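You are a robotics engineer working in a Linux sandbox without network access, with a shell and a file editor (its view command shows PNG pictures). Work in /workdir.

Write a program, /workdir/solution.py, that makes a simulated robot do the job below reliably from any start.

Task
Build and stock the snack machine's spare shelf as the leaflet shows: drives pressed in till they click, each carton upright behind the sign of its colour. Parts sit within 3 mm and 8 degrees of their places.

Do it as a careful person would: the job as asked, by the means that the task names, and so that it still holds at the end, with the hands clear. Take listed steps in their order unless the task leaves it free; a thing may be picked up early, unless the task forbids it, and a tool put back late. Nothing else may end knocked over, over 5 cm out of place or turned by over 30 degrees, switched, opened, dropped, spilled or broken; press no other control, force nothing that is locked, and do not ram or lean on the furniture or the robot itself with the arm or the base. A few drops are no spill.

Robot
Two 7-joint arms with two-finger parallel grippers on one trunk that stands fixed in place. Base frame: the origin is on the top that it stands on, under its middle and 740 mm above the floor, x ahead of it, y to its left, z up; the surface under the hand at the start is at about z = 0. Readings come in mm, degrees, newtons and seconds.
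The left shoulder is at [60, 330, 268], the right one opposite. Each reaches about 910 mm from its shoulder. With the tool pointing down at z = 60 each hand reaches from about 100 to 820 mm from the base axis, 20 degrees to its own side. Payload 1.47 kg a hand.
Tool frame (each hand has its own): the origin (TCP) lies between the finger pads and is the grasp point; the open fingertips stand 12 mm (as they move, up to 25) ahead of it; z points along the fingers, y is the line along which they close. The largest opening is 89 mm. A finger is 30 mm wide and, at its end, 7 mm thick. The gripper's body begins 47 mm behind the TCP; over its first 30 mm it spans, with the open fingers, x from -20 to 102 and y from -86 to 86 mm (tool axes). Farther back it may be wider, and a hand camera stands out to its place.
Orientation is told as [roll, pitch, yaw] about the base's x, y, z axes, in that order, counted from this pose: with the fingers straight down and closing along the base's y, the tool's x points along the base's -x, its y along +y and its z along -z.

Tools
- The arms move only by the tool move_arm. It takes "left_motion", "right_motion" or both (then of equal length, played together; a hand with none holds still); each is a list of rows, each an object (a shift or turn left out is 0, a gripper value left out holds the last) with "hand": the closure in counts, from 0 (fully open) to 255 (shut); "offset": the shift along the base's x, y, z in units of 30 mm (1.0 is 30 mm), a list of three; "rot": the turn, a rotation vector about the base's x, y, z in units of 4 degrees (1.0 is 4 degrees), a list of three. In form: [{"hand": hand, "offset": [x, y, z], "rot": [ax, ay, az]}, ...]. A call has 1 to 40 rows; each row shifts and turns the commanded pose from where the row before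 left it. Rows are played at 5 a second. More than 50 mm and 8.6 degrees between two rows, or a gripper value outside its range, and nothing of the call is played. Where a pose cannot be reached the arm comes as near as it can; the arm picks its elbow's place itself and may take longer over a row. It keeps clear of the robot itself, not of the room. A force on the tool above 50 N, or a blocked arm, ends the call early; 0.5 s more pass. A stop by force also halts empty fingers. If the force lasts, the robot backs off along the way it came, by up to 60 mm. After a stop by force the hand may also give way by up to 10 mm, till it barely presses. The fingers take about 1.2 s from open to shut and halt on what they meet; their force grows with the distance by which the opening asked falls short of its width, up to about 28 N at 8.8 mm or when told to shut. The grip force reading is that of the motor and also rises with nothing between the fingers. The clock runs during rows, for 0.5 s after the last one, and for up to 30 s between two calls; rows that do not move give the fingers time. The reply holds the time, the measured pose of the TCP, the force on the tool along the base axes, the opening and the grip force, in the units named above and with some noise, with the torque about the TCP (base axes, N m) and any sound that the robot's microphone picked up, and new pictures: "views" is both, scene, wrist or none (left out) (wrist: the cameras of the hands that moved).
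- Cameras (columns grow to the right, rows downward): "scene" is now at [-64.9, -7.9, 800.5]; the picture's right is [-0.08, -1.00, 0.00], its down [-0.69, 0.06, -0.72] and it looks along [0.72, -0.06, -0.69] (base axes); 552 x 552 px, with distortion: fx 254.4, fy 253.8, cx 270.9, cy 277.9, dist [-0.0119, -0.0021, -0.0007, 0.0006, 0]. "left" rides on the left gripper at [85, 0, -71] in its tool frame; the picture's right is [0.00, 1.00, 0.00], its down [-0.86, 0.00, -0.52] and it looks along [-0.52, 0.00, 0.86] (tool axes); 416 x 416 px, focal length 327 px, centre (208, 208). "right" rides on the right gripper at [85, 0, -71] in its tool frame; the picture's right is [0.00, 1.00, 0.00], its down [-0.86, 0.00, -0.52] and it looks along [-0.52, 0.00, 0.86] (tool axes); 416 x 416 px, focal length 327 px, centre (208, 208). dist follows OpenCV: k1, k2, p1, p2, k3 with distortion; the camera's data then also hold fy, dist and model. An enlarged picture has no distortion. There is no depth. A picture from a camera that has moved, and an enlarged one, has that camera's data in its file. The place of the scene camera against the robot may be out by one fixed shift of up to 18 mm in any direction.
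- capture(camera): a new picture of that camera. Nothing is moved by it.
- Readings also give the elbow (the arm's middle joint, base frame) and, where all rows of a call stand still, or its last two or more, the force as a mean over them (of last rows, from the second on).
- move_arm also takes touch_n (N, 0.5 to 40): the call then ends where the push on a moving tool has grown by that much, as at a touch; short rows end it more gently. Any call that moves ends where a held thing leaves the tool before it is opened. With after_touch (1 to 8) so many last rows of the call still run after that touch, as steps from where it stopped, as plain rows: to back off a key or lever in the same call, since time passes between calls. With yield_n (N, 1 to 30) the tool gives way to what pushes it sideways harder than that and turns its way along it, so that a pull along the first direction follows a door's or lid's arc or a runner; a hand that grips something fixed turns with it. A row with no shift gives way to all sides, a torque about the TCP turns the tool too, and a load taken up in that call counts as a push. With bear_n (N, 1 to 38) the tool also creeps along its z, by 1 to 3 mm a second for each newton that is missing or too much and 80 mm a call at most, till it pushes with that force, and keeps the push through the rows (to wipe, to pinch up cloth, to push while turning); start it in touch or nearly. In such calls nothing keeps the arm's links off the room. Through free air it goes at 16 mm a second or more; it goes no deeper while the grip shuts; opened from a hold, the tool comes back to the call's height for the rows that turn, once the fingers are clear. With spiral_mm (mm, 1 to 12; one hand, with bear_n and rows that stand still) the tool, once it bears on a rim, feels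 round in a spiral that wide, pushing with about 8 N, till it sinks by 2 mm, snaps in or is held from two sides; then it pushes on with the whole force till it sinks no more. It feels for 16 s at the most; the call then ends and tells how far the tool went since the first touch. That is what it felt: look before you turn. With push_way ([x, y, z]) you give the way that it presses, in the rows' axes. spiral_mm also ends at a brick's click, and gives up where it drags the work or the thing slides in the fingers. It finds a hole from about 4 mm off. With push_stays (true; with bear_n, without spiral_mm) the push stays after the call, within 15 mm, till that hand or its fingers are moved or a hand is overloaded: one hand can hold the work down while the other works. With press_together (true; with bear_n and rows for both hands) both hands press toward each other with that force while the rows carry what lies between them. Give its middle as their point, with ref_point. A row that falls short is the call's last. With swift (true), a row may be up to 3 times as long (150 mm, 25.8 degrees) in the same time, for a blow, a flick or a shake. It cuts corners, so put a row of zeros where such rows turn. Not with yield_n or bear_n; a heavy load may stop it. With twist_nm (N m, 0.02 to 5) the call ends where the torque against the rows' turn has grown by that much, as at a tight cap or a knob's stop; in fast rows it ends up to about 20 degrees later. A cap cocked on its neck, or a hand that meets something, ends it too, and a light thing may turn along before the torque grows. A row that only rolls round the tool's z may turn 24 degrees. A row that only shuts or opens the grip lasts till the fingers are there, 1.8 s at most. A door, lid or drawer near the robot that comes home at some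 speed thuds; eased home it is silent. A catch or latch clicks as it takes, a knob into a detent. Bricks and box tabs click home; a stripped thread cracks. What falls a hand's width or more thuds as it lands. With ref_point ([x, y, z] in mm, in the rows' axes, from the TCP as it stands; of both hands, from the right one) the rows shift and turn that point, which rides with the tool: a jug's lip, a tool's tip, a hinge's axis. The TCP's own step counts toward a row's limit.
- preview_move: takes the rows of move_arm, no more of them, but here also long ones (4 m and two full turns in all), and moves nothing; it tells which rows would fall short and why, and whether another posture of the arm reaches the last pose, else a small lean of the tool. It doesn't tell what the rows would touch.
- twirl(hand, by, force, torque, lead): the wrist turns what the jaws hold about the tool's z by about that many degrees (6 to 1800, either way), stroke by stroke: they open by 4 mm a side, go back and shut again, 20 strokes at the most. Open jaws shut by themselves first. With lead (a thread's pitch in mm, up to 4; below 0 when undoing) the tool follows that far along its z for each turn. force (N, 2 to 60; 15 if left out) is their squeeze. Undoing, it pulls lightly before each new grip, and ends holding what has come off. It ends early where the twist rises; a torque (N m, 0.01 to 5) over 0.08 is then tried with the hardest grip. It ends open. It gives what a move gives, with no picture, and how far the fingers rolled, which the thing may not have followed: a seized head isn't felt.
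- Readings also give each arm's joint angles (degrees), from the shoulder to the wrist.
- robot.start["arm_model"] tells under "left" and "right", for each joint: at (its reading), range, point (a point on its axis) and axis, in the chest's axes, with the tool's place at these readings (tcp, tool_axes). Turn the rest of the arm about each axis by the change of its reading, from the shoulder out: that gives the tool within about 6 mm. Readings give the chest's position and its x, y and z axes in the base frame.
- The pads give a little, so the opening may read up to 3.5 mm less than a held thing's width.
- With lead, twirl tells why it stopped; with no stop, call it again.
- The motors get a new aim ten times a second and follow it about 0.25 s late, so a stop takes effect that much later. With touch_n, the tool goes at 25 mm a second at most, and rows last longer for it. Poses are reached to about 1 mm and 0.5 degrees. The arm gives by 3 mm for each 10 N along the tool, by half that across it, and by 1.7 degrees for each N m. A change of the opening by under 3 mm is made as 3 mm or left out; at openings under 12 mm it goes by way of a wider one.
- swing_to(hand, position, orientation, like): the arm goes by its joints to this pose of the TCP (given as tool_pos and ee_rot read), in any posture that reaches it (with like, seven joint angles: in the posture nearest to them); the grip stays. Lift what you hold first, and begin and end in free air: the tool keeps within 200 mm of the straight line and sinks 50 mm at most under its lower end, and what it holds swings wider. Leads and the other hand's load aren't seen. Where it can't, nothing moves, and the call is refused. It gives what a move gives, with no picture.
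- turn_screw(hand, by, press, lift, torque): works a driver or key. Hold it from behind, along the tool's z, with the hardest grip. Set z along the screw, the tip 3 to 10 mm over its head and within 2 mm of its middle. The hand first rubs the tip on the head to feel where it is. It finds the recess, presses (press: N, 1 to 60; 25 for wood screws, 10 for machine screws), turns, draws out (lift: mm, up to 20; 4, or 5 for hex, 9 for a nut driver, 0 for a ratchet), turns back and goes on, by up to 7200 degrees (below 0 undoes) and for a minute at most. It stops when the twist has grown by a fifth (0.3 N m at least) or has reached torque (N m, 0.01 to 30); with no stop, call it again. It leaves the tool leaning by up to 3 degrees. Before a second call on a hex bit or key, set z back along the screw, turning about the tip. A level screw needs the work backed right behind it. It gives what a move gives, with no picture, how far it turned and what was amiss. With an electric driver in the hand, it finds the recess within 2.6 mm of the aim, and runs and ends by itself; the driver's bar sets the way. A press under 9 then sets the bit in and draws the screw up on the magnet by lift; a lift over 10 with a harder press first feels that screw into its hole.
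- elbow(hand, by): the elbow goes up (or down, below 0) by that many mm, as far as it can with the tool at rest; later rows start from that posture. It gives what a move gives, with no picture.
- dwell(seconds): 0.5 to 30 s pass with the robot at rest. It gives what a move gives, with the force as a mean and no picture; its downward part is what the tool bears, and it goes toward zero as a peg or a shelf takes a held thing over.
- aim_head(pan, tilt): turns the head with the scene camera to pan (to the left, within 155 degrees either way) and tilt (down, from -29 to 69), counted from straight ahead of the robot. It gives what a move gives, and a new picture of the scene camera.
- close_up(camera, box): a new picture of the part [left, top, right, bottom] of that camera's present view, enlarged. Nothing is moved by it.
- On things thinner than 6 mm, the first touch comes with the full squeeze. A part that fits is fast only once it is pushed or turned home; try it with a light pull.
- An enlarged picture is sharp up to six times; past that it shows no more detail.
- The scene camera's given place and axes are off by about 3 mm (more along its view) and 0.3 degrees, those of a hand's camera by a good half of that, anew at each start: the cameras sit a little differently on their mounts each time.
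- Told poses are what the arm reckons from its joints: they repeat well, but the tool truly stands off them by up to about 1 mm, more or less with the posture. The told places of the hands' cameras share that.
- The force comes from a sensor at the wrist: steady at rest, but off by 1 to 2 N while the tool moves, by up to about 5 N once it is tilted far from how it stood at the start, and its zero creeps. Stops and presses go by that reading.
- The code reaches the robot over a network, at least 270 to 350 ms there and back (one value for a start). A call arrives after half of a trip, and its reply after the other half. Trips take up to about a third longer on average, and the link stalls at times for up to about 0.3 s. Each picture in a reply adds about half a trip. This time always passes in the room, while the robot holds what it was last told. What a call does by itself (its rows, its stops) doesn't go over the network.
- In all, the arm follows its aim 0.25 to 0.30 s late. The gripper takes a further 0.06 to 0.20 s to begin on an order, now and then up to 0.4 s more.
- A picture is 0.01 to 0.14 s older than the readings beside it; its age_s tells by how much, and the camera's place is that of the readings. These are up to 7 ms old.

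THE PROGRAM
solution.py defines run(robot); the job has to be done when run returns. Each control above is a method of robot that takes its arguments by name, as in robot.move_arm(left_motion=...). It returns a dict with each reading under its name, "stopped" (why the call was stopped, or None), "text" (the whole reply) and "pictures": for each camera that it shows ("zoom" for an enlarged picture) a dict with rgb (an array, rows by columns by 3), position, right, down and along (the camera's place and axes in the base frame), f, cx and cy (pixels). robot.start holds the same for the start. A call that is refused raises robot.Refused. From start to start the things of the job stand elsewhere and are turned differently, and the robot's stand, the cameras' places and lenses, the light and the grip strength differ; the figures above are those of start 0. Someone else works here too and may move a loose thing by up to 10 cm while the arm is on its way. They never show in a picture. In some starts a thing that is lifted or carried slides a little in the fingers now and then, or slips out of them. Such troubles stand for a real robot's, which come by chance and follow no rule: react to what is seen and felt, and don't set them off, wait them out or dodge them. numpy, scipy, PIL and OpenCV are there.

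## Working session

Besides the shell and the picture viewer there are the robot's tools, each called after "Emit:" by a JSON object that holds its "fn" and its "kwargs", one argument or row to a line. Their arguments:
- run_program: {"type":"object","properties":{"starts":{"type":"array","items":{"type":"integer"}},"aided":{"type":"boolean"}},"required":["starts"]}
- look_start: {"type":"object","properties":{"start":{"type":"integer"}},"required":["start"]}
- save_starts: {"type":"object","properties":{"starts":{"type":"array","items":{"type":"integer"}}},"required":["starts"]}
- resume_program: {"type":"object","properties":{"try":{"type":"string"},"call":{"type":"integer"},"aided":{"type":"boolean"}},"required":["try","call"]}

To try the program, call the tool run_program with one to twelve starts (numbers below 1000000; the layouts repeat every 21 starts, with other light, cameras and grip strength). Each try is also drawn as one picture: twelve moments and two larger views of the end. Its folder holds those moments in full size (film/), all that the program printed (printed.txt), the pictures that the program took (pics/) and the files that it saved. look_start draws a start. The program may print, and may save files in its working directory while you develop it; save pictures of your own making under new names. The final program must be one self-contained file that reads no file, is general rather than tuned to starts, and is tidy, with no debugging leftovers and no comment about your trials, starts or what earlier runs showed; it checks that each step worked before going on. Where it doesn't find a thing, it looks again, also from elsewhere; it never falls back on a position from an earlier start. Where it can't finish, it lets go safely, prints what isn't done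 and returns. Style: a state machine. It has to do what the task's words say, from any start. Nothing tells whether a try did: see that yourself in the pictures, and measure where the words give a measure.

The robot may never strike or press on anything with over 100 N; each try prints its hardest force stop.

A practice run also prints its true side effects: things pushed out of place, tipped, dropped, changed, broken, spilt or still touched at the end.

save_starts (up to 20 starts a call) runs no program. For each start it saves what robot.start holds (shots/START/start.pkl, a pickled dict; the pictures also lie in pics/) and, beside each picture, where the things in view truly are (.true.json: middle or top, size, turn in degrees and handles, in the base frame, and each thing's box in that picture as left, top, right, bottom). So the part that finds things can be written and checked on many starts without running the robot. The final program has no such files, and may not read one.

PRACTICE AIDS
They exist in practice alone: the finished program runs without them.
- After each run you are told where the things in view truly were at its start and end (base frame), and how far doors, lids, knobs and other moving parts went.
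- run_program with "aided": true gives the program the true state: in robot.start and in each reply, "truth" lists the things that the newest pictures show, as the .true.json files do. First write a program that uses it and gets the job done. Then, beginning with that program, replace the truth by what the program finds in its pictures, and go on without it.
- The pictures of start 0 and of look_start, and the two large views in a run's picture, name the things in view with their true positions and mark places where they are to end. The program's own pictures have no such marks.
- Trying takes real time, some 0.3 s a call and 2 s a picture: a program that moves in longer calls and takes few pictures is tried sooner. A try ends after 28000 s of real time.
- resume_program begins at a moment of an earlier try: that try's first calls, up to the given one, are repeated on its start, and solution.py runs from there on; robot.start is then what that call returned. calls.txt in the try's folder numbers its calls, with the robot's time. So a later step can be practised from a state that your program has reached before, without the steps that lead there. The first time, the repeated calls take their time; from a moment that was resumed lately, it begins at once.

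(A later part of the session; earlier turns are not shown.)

```bash
cd /workdir; cat src/f_plan.py
```

```text
# ---------------------------------------------------------------- planning

CRUISE = 120.0  # empty hands pass this high over the table
HEADROOM = 22.0  # loads pass this high over what is under them
STAND_OFF = 90.0  # a hand comes to and leaves a hand-over along its fingers, by this much


class Relief:
    """The heights of bodies over the table, on a grid of 1 mm."""

    CORNER, SIZE = np.array([0, -850]), np.array([950, 1700])

    def __init__(self, bodies):
        self.heights, self.widened = np.zeros(self.SIZE, np.float32), {}
        for body in bodies:
            for corners, planes in zip(body.shape.corners, body.shape.planes):
                self.add(apply(body.pose, corners), planes @ inverse(body.pose))

    def add(self, corners, planes):
        low = np.clip(np.floor(corners[:, :2].min(0) - self.CORNER), 0, self.SIZE - 1).astype(int)
        high = np.clip(np.ceil(corners[:, :2].max(0) - self.CORNER), 0, self.SIZE - 1).astype(int) + 1
        x, y = np.ogrid[low[0]:high[0], low[1]:high[1]]
        top = np.full(high - low, corners[:, 2].max())
        for a, b, c, d in planes[planes[:, 2] > 0.2]:
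            top = np.minimum(top, -(a * (x + self.CORNER[0]) + b * (y + self.CORNER[1]) + d) / c)
        under = np.zeros(high - low, np.uint8)
        paint(under, (corners[:, :2] - self.CORNER - low)[:, ::-1], 1)
        patch = self.heights[low[0]:high[0], low[1]:high[1]]
        np.maximum(patch, top * under, out=patch, casting="unsafe")

    def under(self, points, margin):
        """The greatest height within this margin of each point."""
        if margin not in self.widened:
            outline = cv2.MORPH_ELLIPSE if margin < 10 else cv2.MORPH_RECT
            self.widened[margin] = cv2.dilate(self.heights, cv2.getStructuringElement(outline, (2 * margin + 1,) * 2))
        cells = np.clip(points[:, :2] - self.CORNER + 0.5, 0, self.SIZE - 1).astype(int)
        return self.widened[margin][cells[:, 0], cells[:, 1]]

    def room(self, points, margin):
        return float((points[:, 2] - self.under(points, margin)).min())

    def tightness(self, points):
        """What it costs to bring these points down from above; infinite if they would touch something."""
        cost = math.inf
        for margin, price in ((1, 2.5), (3, 0.7), (5, 0.25), (9, 0.0)):
            if self.room(points, margin) < 1.5:
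                break
            cost = price
        return cost


class Hold:
    """A way to hold a part: `tool` is the tool's pose in the part's frame.

    A hold that `skims` takes a lying plate by its edges, with the fingertips down on what it lies on.
    """

    def __init__(self, tool, width, cost, skims=False):
        self.tool, self.width, self.cost, self.skims = tool, width, cost, skims
        self.feelers = apply(tool, gripper_corners(self.opening(3.5)))

    def opening(self, gap):
        return round(min(max(self.width + 2 * gap, 13), WIDEST))


def both_ways(tips, aside, axis, ahead, width, cost, skims=False):
    """The two holds, half a turn of the wrist apart, whose fingertips end at this point."""
    return [Hold(frame(tips - ahead * tip_length(width), np.column_stack([aside * side, axis * side, ahead])),
                 width, cost, skims) for side in (1, -1)]


def face_holds(kind):
    """Pinches all round each pair of faces, with their cost: small, shallow or lopsided contacts cost more."""
    for index, ranges, dislike in kind.faces:
        axis, width, centre = np.eye(3)[index], round(np.ptp(ranges[index])), ranges.mean(1)
        lines = [np.arange(a + 0.5, b, 1.0) if k != index else centre[k:k + 1] for k, (a, b) in enumerate(ranges)]
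        face = np.stack(np.meshgrid(*lines), -1).reshape(-1, 3) - centre
        for angle in range(0, 360, 10):
            ahead = turn(axis, angle) @ (Y if index == 2 else -Z)
            aside = np.cross(axis, ahead)
            along, across = face @ ahead, face @ aside
            for offset in np.array([0, -0.3, 0.3, -0.7, 0.7]) * min(across.max(), 60):
                strip = np.abs(across - offset) < 14
                for depth in (9, 14.5, 21, 28):
                    tip = along[strip].min() + depth
                    touch = face[strip & (along < tip - 1)]
                    if len(touch) >= 60 and tip <= along.max() + 6:
                        lopsided = abs((touch.mean(0) + centre - kind.shape.centre) @ aside)
                        cost = dislike + 200 / len(touch) + (28 - depth) / 14 + lopsided / 30 + abs(offset) / 60
                        yield from both_ways(centre + aside * offset + ahead * tip, aside, axis, ahead, width, cost)


def edge_holds(kind):
    """Pinches of a plate across its edges, square to it or askew for one that lies at a slope."""
    size = kind.shape.high - kind.shape.low
    for index, normal, slope in itertools.product((0, 2), (Y, -Y), (0, -15, 15, -30, 30)):
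        if size[index] < 70:
            aside = np.cross(np.eye(3)[index], normal)
            axis, ahead = turn(aside, slope) @ np.eye(3)[index], turn(aside, slope) @ normal
            tips = kind.shape.centre + ahead * (((kind.shape.vertices - kind.shape.centre) @ ahead).max() - 1.8)
            reach = min(size[2 - index] / 2 - 8, 70)
            for offset in np.linspace(-reach, reach, 2 * int(reach / 12) + 3):
                yield from both_ways(tips + aside * offset, aside, axis, ahead, round(size @ np.abs(axis)),
                                     1 + abs(offset) / 35 + abs(slope) / 10, skims=True)


@functools.cache
def holds_for(kind):
    return list(face_holds(kind)) + (list(edge_holds(kind)) if kind.thin else [])


@functools.cache
def go_together(giver, taker):
    """Whether two grippers keep clear of each other while one takes a part from the other."""
    between = inverse(taker.tool) @ giver.tool
    points = apply(between, gripper_points(giver.width, giver.opening(6)))
    return angle_between(between[:3, 2], Z) > 55 and all(
        shape.gap(points + away, 15) > least for away in (0, 20 * Z, 45 * Z, -20 * between[:3, 2], -45 * between[:3, 2])
        for shape, least in ((finger_shape(taker.opening(8)), 6), (finger_shape(taker.width), 6), (HAND, 12)))


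def tilt_of(tool):
    return angle_between(tool[:3, 2], -Z)


def way_out(tool):
    """The direction in which open fingers leave a part: as nearly upward as lies between them."""
    return unit(Z - tool[:3, 1] * tool[2, 1])


class Transfer:
    """One carry: an arm takes the part with a hold and puts it down at a pose, which may be its place."""

    def __init__(self, arm, hold, take_opening, leave_opening, target, cost):
        self.arm, self.hold, self.target, self.cost = arm, hold, target, cost
        self.take_opening, self.leave_opening = take_opening, leave_opening
        self.final = False
        self.relay = None  # the other arm's carry, if the target is where that one takes the part over


# Shut fingers feel for a lying plate's top at `probe`, come down by its edge at `start` and push it along.
Nudge = collections.namedtuple("Nudge", "arm probe start shift")


class Planner:
    """Plans how to bring one part to its place past the other bodies, setting it down on the way if need be."""

    GOOD_ENOUGH, EXTRA_CARRY, STEEPEST, PATIENCE = 5.0, 2.0, 72, 1500

    def __init__(self, part, arms, others, leaflet, goals, spots, shunned=()):
        self.part, self.arms, self.leaflet, self.goals = part, arms, leaflet, goals
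        self.relief = Relief(others)
        self.holds = [hold for hold in holds_for(part.kind) if hold not in shunned]
        self.tools = np.array([hold.tool for hold in self.holds])
        self.costs = np.array([hold.cost for hold in self.holds])
        self.feelers = np.array([hold.feelers for hold in self.holds])
        self.spots = spots
        self.known = {}

    def rough(self, pose, comfort):
        """For each arm and hold, the cost of its tilt with the part at this pose; infinite if plainly impossible."""
        tools = pose @ self.tools
        tilts = np.degrees(np.arccos(np.clip(-tools[:, 2, 2], -1, 1)))
        raised = tools + frame(Z * CRUISE) - np.eye(4)
        fits = np.array([arm.chain.slack(raised) > 10 for arm in self.arms])
        fits &= (tilts < self.STEEPEST) & (np.abs(tools[:, 2, 1]) < 0.6)
        rest = np.flatnonzero(fits.any(0))
        points = apply(pose, self.feelers[rest].reshape(-1, 3))
        blocked = (points[:, 2] - self.relief.under(points, 1) < 1.5).reshape(len(rest), self.feelers.shape[1]).any(1)
        fits[:, rest[blocked]] = False
        return np.where(fits, (tilts / comfort) ** 2, np.inf)

    def clears_part(self, pose, tool, hold, opening):
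        """Whether the gripper gets to and from the hold without brushing the part itself."""
        shape, out = self.part.shape, way_out(tool) @ pose[:3, :3]
        fingers, shut = (apply(hold.tool, finger_shape(width).skin) for width in (opening, hold.width + 2))
        return (shape.gap(shut, 3) > 0.3 and shape.gap(apply(hold.tool, HAND.skin), 3) > 1
                and HAND.gap(apply(inverse(hold.tool), shape.skin), 3) > 1
                and all(shape.gap(fingers + out * rise, 3) > 1.5 for rise in (0, 6, 12, 20, 30, 45)))

    def room_for(self, pose, hold, gaps):
        """The cost and the opening for the gripper to be at the part at this pose."""
        key = (pose.tobytes(), hold, gaps)
            tool, options = pose @ hold.tool, []
            for gap, price in gaps:
                points = apply(tool, gripper_points(hold.width, hold.opening(gap)))
                if abs(tool[2, 1]) > 0.05:
                    points = np.vstack([points, points + 30 * way_out(tool)])
                options.append((price + self.relief.tightness(points) * (0.7 + gap / 20), hold.opening(gap)))
            self.known[key] = next((option for option in sorted(options) if option[0] < math.inf
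                                    and self.clears_part(pose, tool, hold, option[1])), (math.inf, None))

    def reach_cost(self, arm, pose, hold):
        key = (pose.tobytes(), hold, arm)
            tool = pose @ hold.tool
            self.known[key] = arm.strain(tool, self.leaflet)
            if self.known[key] < math.inf:
                self.known[key] = max(self.known[key], arm.strain(shifted(tool, Z * CRUISE), self.leaflet))

    def taking(self, start, hold):
        gaps = ((14, 0), (8, 0.2), (4, 0.6)) if self.part.kind.thin and not hold.skims else ((8, 0), (4, 0.6))
        return self.room_for(start, hold, gaps)

    def leaving(self, target, hold):
        return self.room_for(target, hold, ((6, 0), (3.5, 0.2)))

    def transfer(self, start, targets, comfort, limit):
        """The cheapest carry from a pose to one of the targets, if there is one below the limit."""
        best, taking = None, self.costs + self.rough(start, 35)
        if taking.min() >= limit or not targets:
            return None
        bounds = np.array([taking + self.rough(target, comfort) for target in targets])
        order = np.argsort(bounds, axis=None)[:self.PATIENCE]
        for which, side, index in zip(*np.unravel_index(order, bounds.shape)):
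            arm, hold, target, cost = self.arms[side], self.holds[index], targets[which], bounds[which, side, index]
            if cost >= limit:
                break
            cost += self.taking(start, hold)[0] + (0.0 if arm.sign * (start[1, 3] - target[1, 3]) > 0 else 0.5)
            cost += self.leaving(target, hold)[0] if cost < limit else 0
            for pose in (start, target):
                cost += self.reach_cost(arm, pose, hold) if cost < limit else 0
            if cost < limit:
                best = Transfer(arm, hold, self.taking(start, hold)[1], self.leaving(target, hold)[1], target, cost)
                limit = cost - 0.1
        return best

    def ends(self, arm, poses, comfort, room, count):
        """The cheapest holds of one arm on the part at any of these poses, as (cost, hold, pose)."""
        bounds = np.array([self.costs + self.rough(pose, comfort)[self.arms.index(arm)] for pose in poses])
        found = []
        for which, index in zip(*np.unravel_index(np.argsort(bounds, axis=None)[:self.PATIENCE], bounds.shape)):
            hold, pose, cost = self.holds[index], poses[which], bounds[which, index]
            if cost == math.inf or len(found) == count:
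                break
            cost += room(pose, hold)[0]
            cost += self.reach_cost(arm, pose, hold) if cost < math.inf else 0
            found += [(cost, hold, pose)] if cost < math.inf else []
        return found

    def meeting(self, holds):
        """The cost and the part's pose for the left and the right hand to have these two holds on it at once."""
        left, right = (hold.tool[:3, 2] for hold in holds)
        down, across = unit(left + right), unit(right - left)
        axes = np.array([np.cross(across, -down), across, -down])
        options = []
        for y, yaw in itertools.product((0, -90, 90), (0, -30, 30)):
            pose = frame((510, y, 0), turn(Z, yaw) @ axes)
            points = np.vstack([apply(pose @ hold.tool, gripper_corners(hold.width)) for hold in holds]
                               + [apply(pose, self.part.shape.vertices)])
            pose = shifted(pose, Z * (CRUISE - points[:, 2].min()))
            options.append((sum(arm.strain(shifted(pose @ hold.tool, -back * pose[:3, :3] @ hold.tool[:3, 2]), self.leaflet)
                                for arm, hold in zip(self.arms, holds) for back in (0, STAND_OFF)), pose))
            if options[-1][0] < 0.5:
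                break
        return min(options, key=lambda option: option[0])

    def relay(self, start, limit):
        """The cheapest way for one arm to take the part and hand it to the other, which puts it in its place."""
        pairs = []
        for giver, taker in (self.arms, self.arms[::-1]):
            takes = self.ends(giver, [start], 35, self.taking, 24)
            leaves = self.ends(taker, self.goals, 15, self.leaving, 60) if takes and self.goals else []
            pairs += [(a[0] + b[0] + self.EXTRA_CARRY, giver, a[1], taker, b[1], b[2]) for a in takes for b in leaves]
        best = None
        for cost, giver, first, taker, second, goal in sorted(pairs, key=lambda pair: pair[0]):
            if cost < limit and go_together(first, second):
                strain, pose = self.meeting((first, second)[::giver.sign])
                if cost + strain < limit:
                    limit = cost + strain - 0.1
                    best = Transfer(giver, first, self.taking(start, first)[1], first.opening(6), pose, cost + strain)
                    best.relay = Transfer(taker, second, second.opening(8), self.leaving(goal, second)[1], goal, 0)
                    best.relay.final = True
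        return best

    def stages(self, axes):
        """Poses with these axes, turned every way, on the free spots."""
        for x, y in self.spots:
            level = float(self.relief.under(np.array([[x, y]]), 1)[0])
            poses = [resting(self.part.shape, spin @ axes, x, y, level) for spin in spins(0, 360, 30)]
            feet = np.vstack([apply(pose, self.part.shape.vertices) for pose in poses])
            if level <= TRAY_TOP and np.ptp([*self.relief.under(feet, 12), *self.relief.under(feet, 1), level]) < 1:
                yield poses

    def plan(self, start, carries=3):
        """The first carry of the cheapest way found; its cost is that of the whole way."""
        best = self.transfer(start, self.goals, 15, 12)
        if best:
            best.final = True
        if self.part.kind.thin and not (best and best.cost < self.GOOD_ENOUGH):
            best = self.relay(start, best.cost if best else 20) or best
        if carries == 1 or best and best.cost < (12 if self.part.kind.thin else self.GOOD_ENOUGH):
            return best
        rests = sorted(self.part.kind.rests + [ON_BACK, ON_SIDES[1]], key=lambda rest: -rest[2] @ start[2, :3])
        options = [(UPRIGHT, 1)] + [(rests[0], carries - 1)] * (rests[0] is not UPRIGHT and carries > 2)
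        options += [(rest, 2) for rest in self.part.kind.rests[1:3] if carries > 2 and rest is not rests[0]]
        if self.part.kind.thin:
            options = [(max((ON_FRONT, ON_BACK), key=lambda rest: rest[2] @ start[2, :3]), 1)]
        for axes, further in options:
            found = 0
            for poses in itertools.islice(self.stages(axes), 40):
                first = self.transfer(start, poses, 35, (best.cost if best else 30) - self.EXTRA_CARRY - 0.5)
                rest = first and self.plan(first.target, further)
                if rest and (not best or first.cost + rest.cost + self.EXTRA_CARRY < best.cost):
                    best, first.cost = first, first.cost + rest.cost + self.EXTRA_CARRY
                found += bool(rest)
                if found == (5 if further == 1 else 2):
                    break
            if best and best.cost < 11:
                break
        return best

    def slides(self, start):
        """The edges by which a lying plate can be pushed, each with a shift by which it runs into nothing."""
        shape = self.part.shape
        inner = apply(start, np.clip(shape.skin, shape.low + (3, 0, 3), shape.high - (3, 0, 3)))
        least = min(self.relief.room(inner, 1), 0) - 2
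        for edge, slant in itertools.product((X, -X, Z, -Z), (0, -8, 8, -20, 20)):
            way = turn(Z, slant) @ unit(start[:3, :3] @ -edge * (1, 1, 0))
            for distance in range(5, 151, 5):
                points = inner + way * distance
                if self.relief.room(points, 1) < least or not 330 < points[:, 0].mean() < 650:
                    break
                if distance % 15 == 0:
                    yield edge, way * distance

    def nudge(self, start):
        """How best to push a plate out from where the fingers find no room at its edges, or None."""
        if not self.part.kind.thin or abs(start[2, 1]) < 0.85:
            return None
        shape, centre = self.part.shape, apply(start, self.part.shape.centre)
        level = aligning(start[:3, 1] * np.sign(start[2, 1]), Z) @ start[:3, :3]
        options = []
        for edge, shift in self.slides(start):
            pose = resting(shape, level, *(centre + shift)[:2], 0)
            pose = shifted(pose, -Z * self.relief.room(apply(pose, shape.skin), 1))
            costs = [end[0] for arm in self.arms for end in self.ends(arm, [pose], 35, self.taking, 2)]
            options.append((min(costs, default=9) + np.linalg.norm(shift) / (70 if costs else -70), edge, shift))
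        for _, edge, shift in sorted(options, key=lambda option: option[0]):
            out = unit(start[:3, :3] @ edge * (1, 1, 0))
            beside = apply(start, shape.centre + edge * (shape.high - shape.centre)) + 13 * out
            for arm, side in itertools.product(self.arms[::1 if centre[1] > 0 else -1], (1, -1)):
                axes = np.column_stack([np.cross(side * out, -Z), side * out, -Z])
                probe, first = (frame(point + Z * (shape.high[1] + tip_length(0)), axes) for point in (centre, beside))
                way = [shifted(first, shift * share - 5 * out * (share > 0)) for share in np.linspace(0, 1, 12)]
                if (all(self.relief.room(apply(pose, gripper_points(0, 0)), 1) > 0.7 for pose in [probe] + way)
                        and all(arm.strain(pose, self.leaflet) < 3 for pose in (first, way[-1], shifted(probe, Z * CRUISE)))):
                    return Nudge(arm, probe, shifted(first, -2.4 * Z), shift - 5 * out)
        return None
```

```bash
cd /workdir; cat src/h_job.py
```

```text
# ---------------------------------------------------------------- the job

State = enum.Enum("State", "SURVEY READ_LEAFLET COUNT_PARTS CHOOSE SEARCH NUDGE APPROACH GRASP HAND_OVER "
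                           "CARRY_OVER ALIGN INSERT PRESS RELEASE PRESS_HOME CHECK PUT_BACK LOST REVIEW LET_GO FINISH DONE")


class Job:
    """The state machine: each state is a method that does one step, checks it and names the next state."""

    TRIES = 8  # takings of one part before it is given up
    DITHER = ((0, 0), (0, 0), (1.5, 0), (-1.5, 0), (0, 1.5), (0, -1.5))  # aims of one part's tries to go in

    def __init__(self, robot):
        self.cell = Cell(robot)
        self.lanes = None
        self.part, self.carry, self.push, self.place = None, None, None, None
        self.origin, self.first_grip, self.gripped, self.witness = None, None, None, None
        self.tries, self.misses = collections.Counter(), 0
        self.shunned, self.given_up = collections.defaultdict(set), set()
        self.shaken = False  # whether something has fallen since the shelf was last looked over

    def run(self):
        state = State.SURVEY
        while state is not State.DONE:
            state = self.step(state)

    def step(self, state):
        try:
            return getattr(self, state.name.lower())()
        except Exception as trouble:
            print(f"{state.name} broke off: {trouble!r}")
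            if state is State.FINISH:
                return State.DONE
            return State.FINISH if state is State.LET_GO else State.LET_GO

    @property
    def arm(self):
        return self.carry.arm

    def again(self, what, limit):
        """Count one more try of something; false once it has had its share."""
        self.tries[what] += 1
        return self.tries[what] <= limit

    def goal(self):
        return self.cell.deck.pose @ self.place if self.carry.final else self.carry.target

    def still_held(self):
        return self.arm.width > max(1.2, self.gripped - 3)

    # ---- getting to know the table

    def survey(self):
        cell = self.cell
        views = cell.overview()
        cell.spot_deck(views)
        cell.spot_leaflet()
        seen = cell.deck.pose
        if cell.calibrate_hand(cell.right) and cell.calibrate_hand(cell.left) and cell.calibrate_head(views, seen):
            cell.spot_trays(views)
            return State.READ_LEAFLET
        return State.SURVEY if self.again("survey", 3) else State.FINISH

    def read_leaflet(self):
        cell, tries = self.cell, self.tries["leaflet"]
        panel = apply(cell.leaflet.pose @ BOARD, (np.mean(PLAN_PANEL[0]) - 70, np.mean(PLAN_PANEL[1]) + 50, 0))
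        view = cell.look_at(cell.left, panel, 380 - 40 * tries, 180 - 20 * tries, -15)
        if view and fit(cell.leaflet, [view], [TABLE], LYING_FLAT, spans=(8, 5, 3)) > 0.2:
            self.lanes = read_lanes(view, cell.leaflet)
        if self.lanes:
            print("lanes from left to right:", ", ".join(self.lanes))
            return State.COUNT_PARTS
        cell.overview()
        cell.spot_leaflet()
        return State.READ_LEAFLET if self.again("leaflet", 3) else State.FINISH

    def count_parts(self):
        cell = self.cell
        for tray, distance, yaw in ((cell.rack, 330, 45), (cell.tray, 400, 90)):
            views = cell.look_round(tray.centre + 15 * Z, distance, yaw)
            fit(tray, views, [TABLE, cell.deck], LYING_FLAT, spans=(8, 4, 2))
            cell.refresh(views)
        return State.CHOOSE

    def search(self):
        if not self.cell.search(self.part) and not self.again((self.part, "search"), 1):
            self.given_up.add(self.part)
        return State.REVIEW if self.shaken else State.CHOOSE

    # ---- choosing what to do next

    def places_for(self, part):
        """The places that the part may go to and on which nothing else lies, in the base frame."""
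        cell, places = self.cell, PLACES[part.kind.name]
        if part.colour in self.lanes:
            places = [places[self.lanes.index(part.colour)]]
        taken = [other.place[:3, 3] for other in cell.parts if other.place is not None]
        loose = Relief([other for other in cell.parts if other.place is None and other.pose is not None and other is not part])
        return [cell.deck.pose @ place @ flip for place in places for flip in part.kind.flips
                if all(np.linalg.norm(place[:3, 3] - spot) > 5 for spot in taken)
                and not loose.under(apply(cell.deck.pose @ place, part.shape.skin), 3).any()]

    def planner(self, part):
        cell = self.cell
        spots = sorted(itertools.product(range(350, 651, 30), range(-520, 581, 30)),
                       key=lambda spot: math.dist(spot, part.centre[:2]) + math.dist(spot, cell.deck.centre[:2]))
        return Planner(part, cell.arms, cell.bodies(part), cell.leaflet, self.places_for(part), spots, self.shunned[part])

    def todo(self):
        """The parts of the first step that isn't done."""
        todo = [part for part in self.cell.parts if part.place is None and part not in self.given_up]
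        step = min((BUILD_ORDER.index(part.kind.name) for part in todo), default=0)
        return [part for part in todo if part.kind.name == BUILD_ORDER[step]]

    def note_if_in_place(self, part):
        """A part may have fallen into its place, or not have left it."""
        for place in self.places_for(part):
            off = difference(part.pose, place, place @ frame(part.shape.centre))
            if np.linalg.norm(off[:2]) < 1.6 and abs(off[2]) < 3 and np.linalg.norm(off[3:]) < math.radians(2.5):
                part.pose, part.place = place, inverse(self.cell.deck.pose) @ place

    def best_carry(self, planners):
        for carries, limit in ((1, Planner.GOOD_ENOUGH), (3, math.inf)):
            plans = [(planner.part, planner.plan(planner.part.pose, carries)) for planner in planners]
            plans = [(part, carry) for part, carry in plans if carry and carry.cost < limit]
            if plans:
                self.part, self.carry = min(plans, key=lambda plan: plan[1].cost)
                self.place = inverse(self.cell.deck.pose) @ (self.carry.relay or self.carry).target
                return True
        return False

    def choose(self):
        cell = self.cell
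        for part in cell.parts:
            if part.place is None and part.pose is not None:
                self.note_if_in_place(part)
            if part.kind.name == "drive" and part.place is not None and not part.latched and self.again((part, "press"), 2):
                self.part = part
                return State.PRESS_HOME
        todo = self.todo()
        if not todo:
            return State.REVIEW
        self.part = next((part for part in todo if part.pose is None), None)
        if self.part:
            return State.SEARCH
        fallen = [part for part in todo if part.last_seen is not None]
        for group in (fallen, [part for part in todo if part not in fallen]):
            planners = [self.planner(part) for part in group]
            if self.best_carry(planners):
                return State.APPROACH
            for planner in planners:
                self.part, self.push = planner.part, planner.nudge(planner.part.pose)
                if self.push and self.again((self.part, "nudge"), 5):
                    return State.NUDGE
        self.part = (fallen + todo)[0]
        self.part.lose()
        self.shunned[self.part].clear()
        if not self.again((self.part, "plan"), 2):
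            self.given_up.add(self.part)
        return State.CHOOSE

    def nudge(self):
        """Push a lying plate into the open with the shut fingertips."""
        cell, part, (arm, probe, start, shift) = self.cell, self.part, self.push
        if cell.travel(arm, cell.aloft(arm, probe), 0):
            way = straight(arm.aim, shifted(probe, 8 * Z), 5) + straight(shifted(probe, 8 * Z), shifted(probe, -6 * Z), 1.5)
            felt = arm.follow(way, touch_n=2.5)["stopped"] and arm.is_at(probe, 6)
            start = shifted(start, Z * (arm.pose[2, 3] - probe[2, 3]))
            arm.move(cell.aloft(arm, arm.aim), 30)
            if felt:
                arm.move(shifted(start, Z * (arm.aim[2, 3] - start[2, 3])))
                arm.move(shifted(start, 8 * Z), 5, touch_n=4)
                if arm.is_at(shifted(start, 8 * Z)) and arm.move(start, 1.5, touch_n=2.5) and arm.is_at(start):
                    arm.move(shifted(arm.aim, shift), 5, touch_n=9)
                    part.pose = shifted(part.pose, arm.pose[:3, 3] - start[:3, 3])
                arm.move(cell.aloft(arm, arm.aim), 30)
        part.lose()
        self.shunned[part].clear()
        return State.CHOOSE

    # ---- taking a part

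    def approach(self):
        """Hover over the part and see that it still lies as planned."""
        cell, arm, part = self.cell, self.arm, self.part
        if not self.again((part, "approach"), 3 * self.TRIES) or self.tries[part] >= self.TRIES:
            self.given_up.add(part)
            return State.CHOOSE
        planned = part.pose
        tool = planned @ self.carry.hold.tool
        if not cell.travel(arm, cell.aloft(arm, shifted(tool, 35 * way_out(tool))), self.carry.take_opening):
            self.shunned[part].add(self.carry.hold)
            return State.CHOOSE
        if not cell.confirm(part, cell.views_of(part, arm)):
            part.lose()
            return State.CHOOSE
        moved = np.linalg.norm(part.vertices - apply(planned, part.shape.vertices), axis=1).max()
        return State.CHOOSE if moved > 5 else State.GRASP

    def withdraw(self):
        """Lift the open fingers off a part."""
        arm = self.arm
        clear = shifted(arm.aim, 35 * way_out(arm.aim))
        arm.follow(straight(arm.aim, clear, 12) + straight(clear, self.cell.aloft(arm, clear), 30))

    def pinch(self, arm, hold):
        """Shut the fingers on the part; if they have it, it is this arm's load from now on."""
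        arm.set_opening(0)
        if not max(1.2, hold.width - 3.5) < arm.width < hold.width + (6 if hold.skims else 3):
            return False
        off = difference(inverse(arm.pose) @ self.part.pose, inverse(hold.tool), np.eye(4))
        arm.held, arm.grip = self.part, nudged(np.eye(4), off * (1, 0, 1, 0, 1, 0)) @ inverse(hold.tool)
        self.first_grip, self.gripped, self.misses, self.part.latched = arm.grip, arm.width, 0, False
        return True

    def grasp(self):
        cell, arm, part, hold = self.cell, self.arm, self.part, self.carry.hold
        self.tries[part] += 1
        tool, slot = part.pose @ hold.tool, cell.slot_of(part)
        near = shifted(tool, 35 * way_out(tool))
        arm.move(shifted(near, Z * max(0, arm.aim[2, 3] - near[2, 3])))
        way = straight(arm.aim, near, 5) + straight(near, tool, 5)
        touched = arm.follow(way + (straight(tool, tool @ frame(9 * Z), 1.5) if hold.skims else []), touch_n=4)["stopped"]
        if hold.skims:
            there = apply(inverse(tool), arm.pose[:3, 3])[2] > -1.5
        else:
            there = not touched and arm.is_at(tool, 3)
        if there:
            cell.emptied += [] if slot is None else [slot]
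            if self.pinch(arm, hold):
                self.origin = arm.pose
                arm.move(shifted(arm.aim, 15 * Z), 5)
                return State.LOST if not self.still_held() else State.HAND_OVER if self.carry.relay else State.CARRY_OVER
            arm.set_opening(self.carry.take_opening)
        if not there or hold.skims:
            self.shunned[part].add(hold)
        self.withdraw()
        part.lose()
        return State.CHOOSE

    def hand_over(self):
        """Hold the part out, and let the other hand take it by its faces."""
        cell, giver, relay = self.cell, self.arm, self.carry.relay
        taker, back = relay.arm, frame(-STAND_OFF * Z)
        met = (cell.travel(giver, self.carry.target @ inverse(giver.grip)) and self.still_held()
               and cell.travel(taker, self.part.pose @ relay.hold.tool @ back, relay.take_opening))
        if not met or not self.still_held():
            return State.LOST
        tool = self.part.pose @ relay.hold.tool
        taker.move(tool, 5, touch_n=3)
        if taker.is_at(tool, 4) and self.pinch(taker, relay.hold):
            giver.held = None
            giver.set_opening(self.carry.leave_opening)
            giver.move(giver.aim @ back, 15)
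            self.carry, self.origin = relay, cell.free_spot(taker, relay.target)
            return State.CARRY_OVER
        self.shunned[self.part].add(relay.hold)
        taker.set_opening(relay.take_opening)
        taker.move(tool @ back, 15)
        return State.PUT_BACK if self.still_held() else State.LOST

    def carry_over(self):
        """Bring the part over its goal."""
        cell, arm = self.cell, self.arm
        if not (self.still_held() and cell.travel(arm, self.goal() @ inverse(arm.grip), stay_up=True)):
            return State.LOST
        self.witness = cell.post_witness(arm, self.goal()) if self.part.kind.thin and self.still_held() else None
        return State.ALIGN if self.still_held() else State.LOST

    # ---- putting it down

    def align(self):
        """Measure the part against its goal, first from high up and then from just over the rim."""
        cell, arm, part = self.cell, self.arm, self.part
        rise = part.kind.rim + 8 if self.carry.final else 25
        for _ in range(4):
            views = cell.views_of(part, arm, self.witness)
            if not self.still_held():
                return State.LOST
            if self.carry.final and not cell.follow_deck(views[:1]):
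                return State.CARRY_OVER if self.again("deck", 6) and cell.find_deck() else State.PUT_BACK
            cell.sight_load(arm, views, self.first_grip)
            hover = shifted(self.goal() @ inverse(arm.grip), Z * rise)
            if arm.is_at(hover, 4):
                return State.INSERT
            arm.move(shifted(hover, Z * max(0, arm.aim[2, 3] - hover[2, 3])))
            if arm.move(hover, 5, touch_n=4)["stopped"] and self.still_held():
                arm.move(shifted(arm.aim, 15 * Z))
        return State.PUT_BACK

    def insert(self):
        arm, part, final = self.arm, self.part, self.carry.final
        aside = self.cell.deck.pose[:3, :2] @ self.DITHER[self.misses]
        seat = shifted(self.goal() @ inverse(arm.grip), aside)
        arm.aim, self.cell.sounds = arm.pose, ""
        arm.move(shifted(seat, Z * (arm.aim[2, 3] - seat[2, 3])))
        arm.move(shifted(seat, -Z * 14), 2.5, touch_n=8 if final else 3)
        if not self.still_held():
            return State.LOST
        if arm.pose[2, 3] - seat[2, 3] < (4 if final else 10):
            return State.PRESS if final and part.kind.name == "drive" else State.RELEASE
        arm.move(shifted(seat, Z * (max(arm.pose[2, 3] - seat[2, 3], part.kind.rim) + 8)), 5)
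        self.misses += 1
        return State.ALIGN if self.misses < len(self.DITHER) else State.PUT_BACK

    def push_down(self, arm, force):
        """Push on the drive with this force, and listen for its click."""
        arm.move(shifted(arm.aim, -1.5 * force * Z), 1.6, touch_n=force)
        self.part.latched = self.cell.sounds.rfind("snap") > self.cell.sounds.rfind("pop")

    def press(self):
        """Push the drive home while it is still in the fingers."""
        self.push_down(self.arm, 21)
        return State.RELEASE

    def release(self):
        arm, part = self.arm, self.part
        arm.set_opening(self.carry.leave_opening)
        arm.held, part.pose = None, self.goal()
        part.place = self.place if self.carry.final else None
        self.withdraw()
        return State.CHECK

    def press_home(self):
        """Press on a drive's top with shut fingers, harder each time, till it clicks."""
        cell, part = self.cell, self.part
        point = apply(part.pose, Z * (part.shape.high[2] + tip_length(0)))
        relief = Relief(cell.bodies(part))
        tools = [(arm, frame(point, part.pose[:3, :3] @ tool_axes(yaw))) for arm in cell.arms for yaw in range(0, 360, 45)]
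        arm, top = min(tools, key=lambda option: option[0].strain(option[1], cell.leaflet) - option[0].sign * point[1] / 500
                       + relief.tightness(apply(option[1], gripper_points(0, 0))))
        if cell.travel(arm, cell.aloft(arm, top), 0):
            cell.sounds = ""
            arm.move(shifted(top, 15 * Z), 20)
            arm.move(shifted(top, -5 * Z), 2.5, touch_n=4)
            for force in (24, 31, 38):
                if not part.latched:
                    self.push_down(arm, force)
            arm.move(cell.aloft(arm, top), 20)
        return State.CHOOSE

    def check(self):
        cell, part = self.cell, self.part
        views = cell.views_of(part, self.arm, self.witness)
        if not self.carry.final:
            if not cell.confirm(part, views):
                part.lose()
            return State.CHOOSE
        cell.follow_deck(views[:1])
        if not cell.sits_right(part, views) and not cell.sits_right(part, cell.look_round(part.centre, 230, 45)):
            part.lose()
            return State.CHOOSE
        print(part.name, "is in its place")
        return State.CHOOSE

    def put_back(self):
        """Return a part that won't go in, or that hangs loosely in the fingers, to where it was taken from."""
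        cell, arm, part = self.cell, self.arm, self.part
        self.shunned[part].add(self.carry.hold)
        cell.travel(arm, shifted(self.origin, 40 * Z))
        arm.move(shifted(self.origin, -3 * Z), 3, touch_n=3)
        arm.set_opening(self.carry.take_opening)
        cell.emptied = [slot for slot in cell.emptied if np.linalg.norm(slot[:2, 3] - part.centre[:2]) > 20]
        return self.let_be()

    def lost(self):
        if self.arm.width > 1.2:
            return State.PUT_BACK
        print(self.part.name, "slipped out of the fingers")
        self.shaken = bool(level_at([self.cell.deck], *self.part.centre[:2]))
        return self.let_be()

    def let_be(self):
        """Leave a part that has to be looked for anew."""
        self.arm.held = None
        self.withdraw()
        self.part.lose()
        return State.CHOOSE

    # ---- the end

    def review(self):
        """Look the whole shelf over; what isn't in its place any more is done again."""
        cell, self.shaken = self.cell, False
        views = cell.look_round(cell.deck.centre + 30 * Z, 330, 45)
        if not (views and cell.follow_deck(views)) and cell.find_deck():
            views = cell.look_round(cell.deck.centre + 30 * Z, 330, 45)
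        wrong = [part for part in cell.parts if part.place is not None and not cell.sits_right(part, views)
                 and not cell.sits_right(part, cell.look_round(part.centre, 230, 90))]
        for part in wrong:
            part.lose()
        return State.CHOOSE if self.todo() and self.again("review", 10) else State.FINISH

    def let_go(self):
        """After a step that broke off: set down what is held, clear the hands and go on if that makes sense."""
        cell = self.cell
        for arm in cell.arms:
            arm.aim = arm.pose
            if arm.held:
                tool = cell.free_spot(arm, arm.held.pose)
                cell.travel(arm, shifted(tool, 25 * Z))
                arm.move(shifted(tool, -15 * Z), 3, touch_n=3)
                arm.set_opening(arm.width + 14)
                arm.held.lose()
                arm.held = None
            arm.move(cell.aloft(arm, arm.aim), 20)
        if self.part:
            self.tries[self.part] += 2
        return State.CHOOSE if self.lanes and self.again("trouble", 5) else State.FINISH

    def finish(self):
        faults = [f"{part.name} is not in its place" for part in self.cell.parts if part.place is None]
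        faults += ["a drive did not click" for part in self.cell.parts
                   if part.kind.name == "drive" and part.place is not None and not part.latched]
        print("not done: " + "; ".join(faults) if faults else "the shelf is built and stocked")
        for arm in self.cell.arms:
            self.cell.park(arm)
        return State.DONE


def run(robot):
    Job(robot).run()
```

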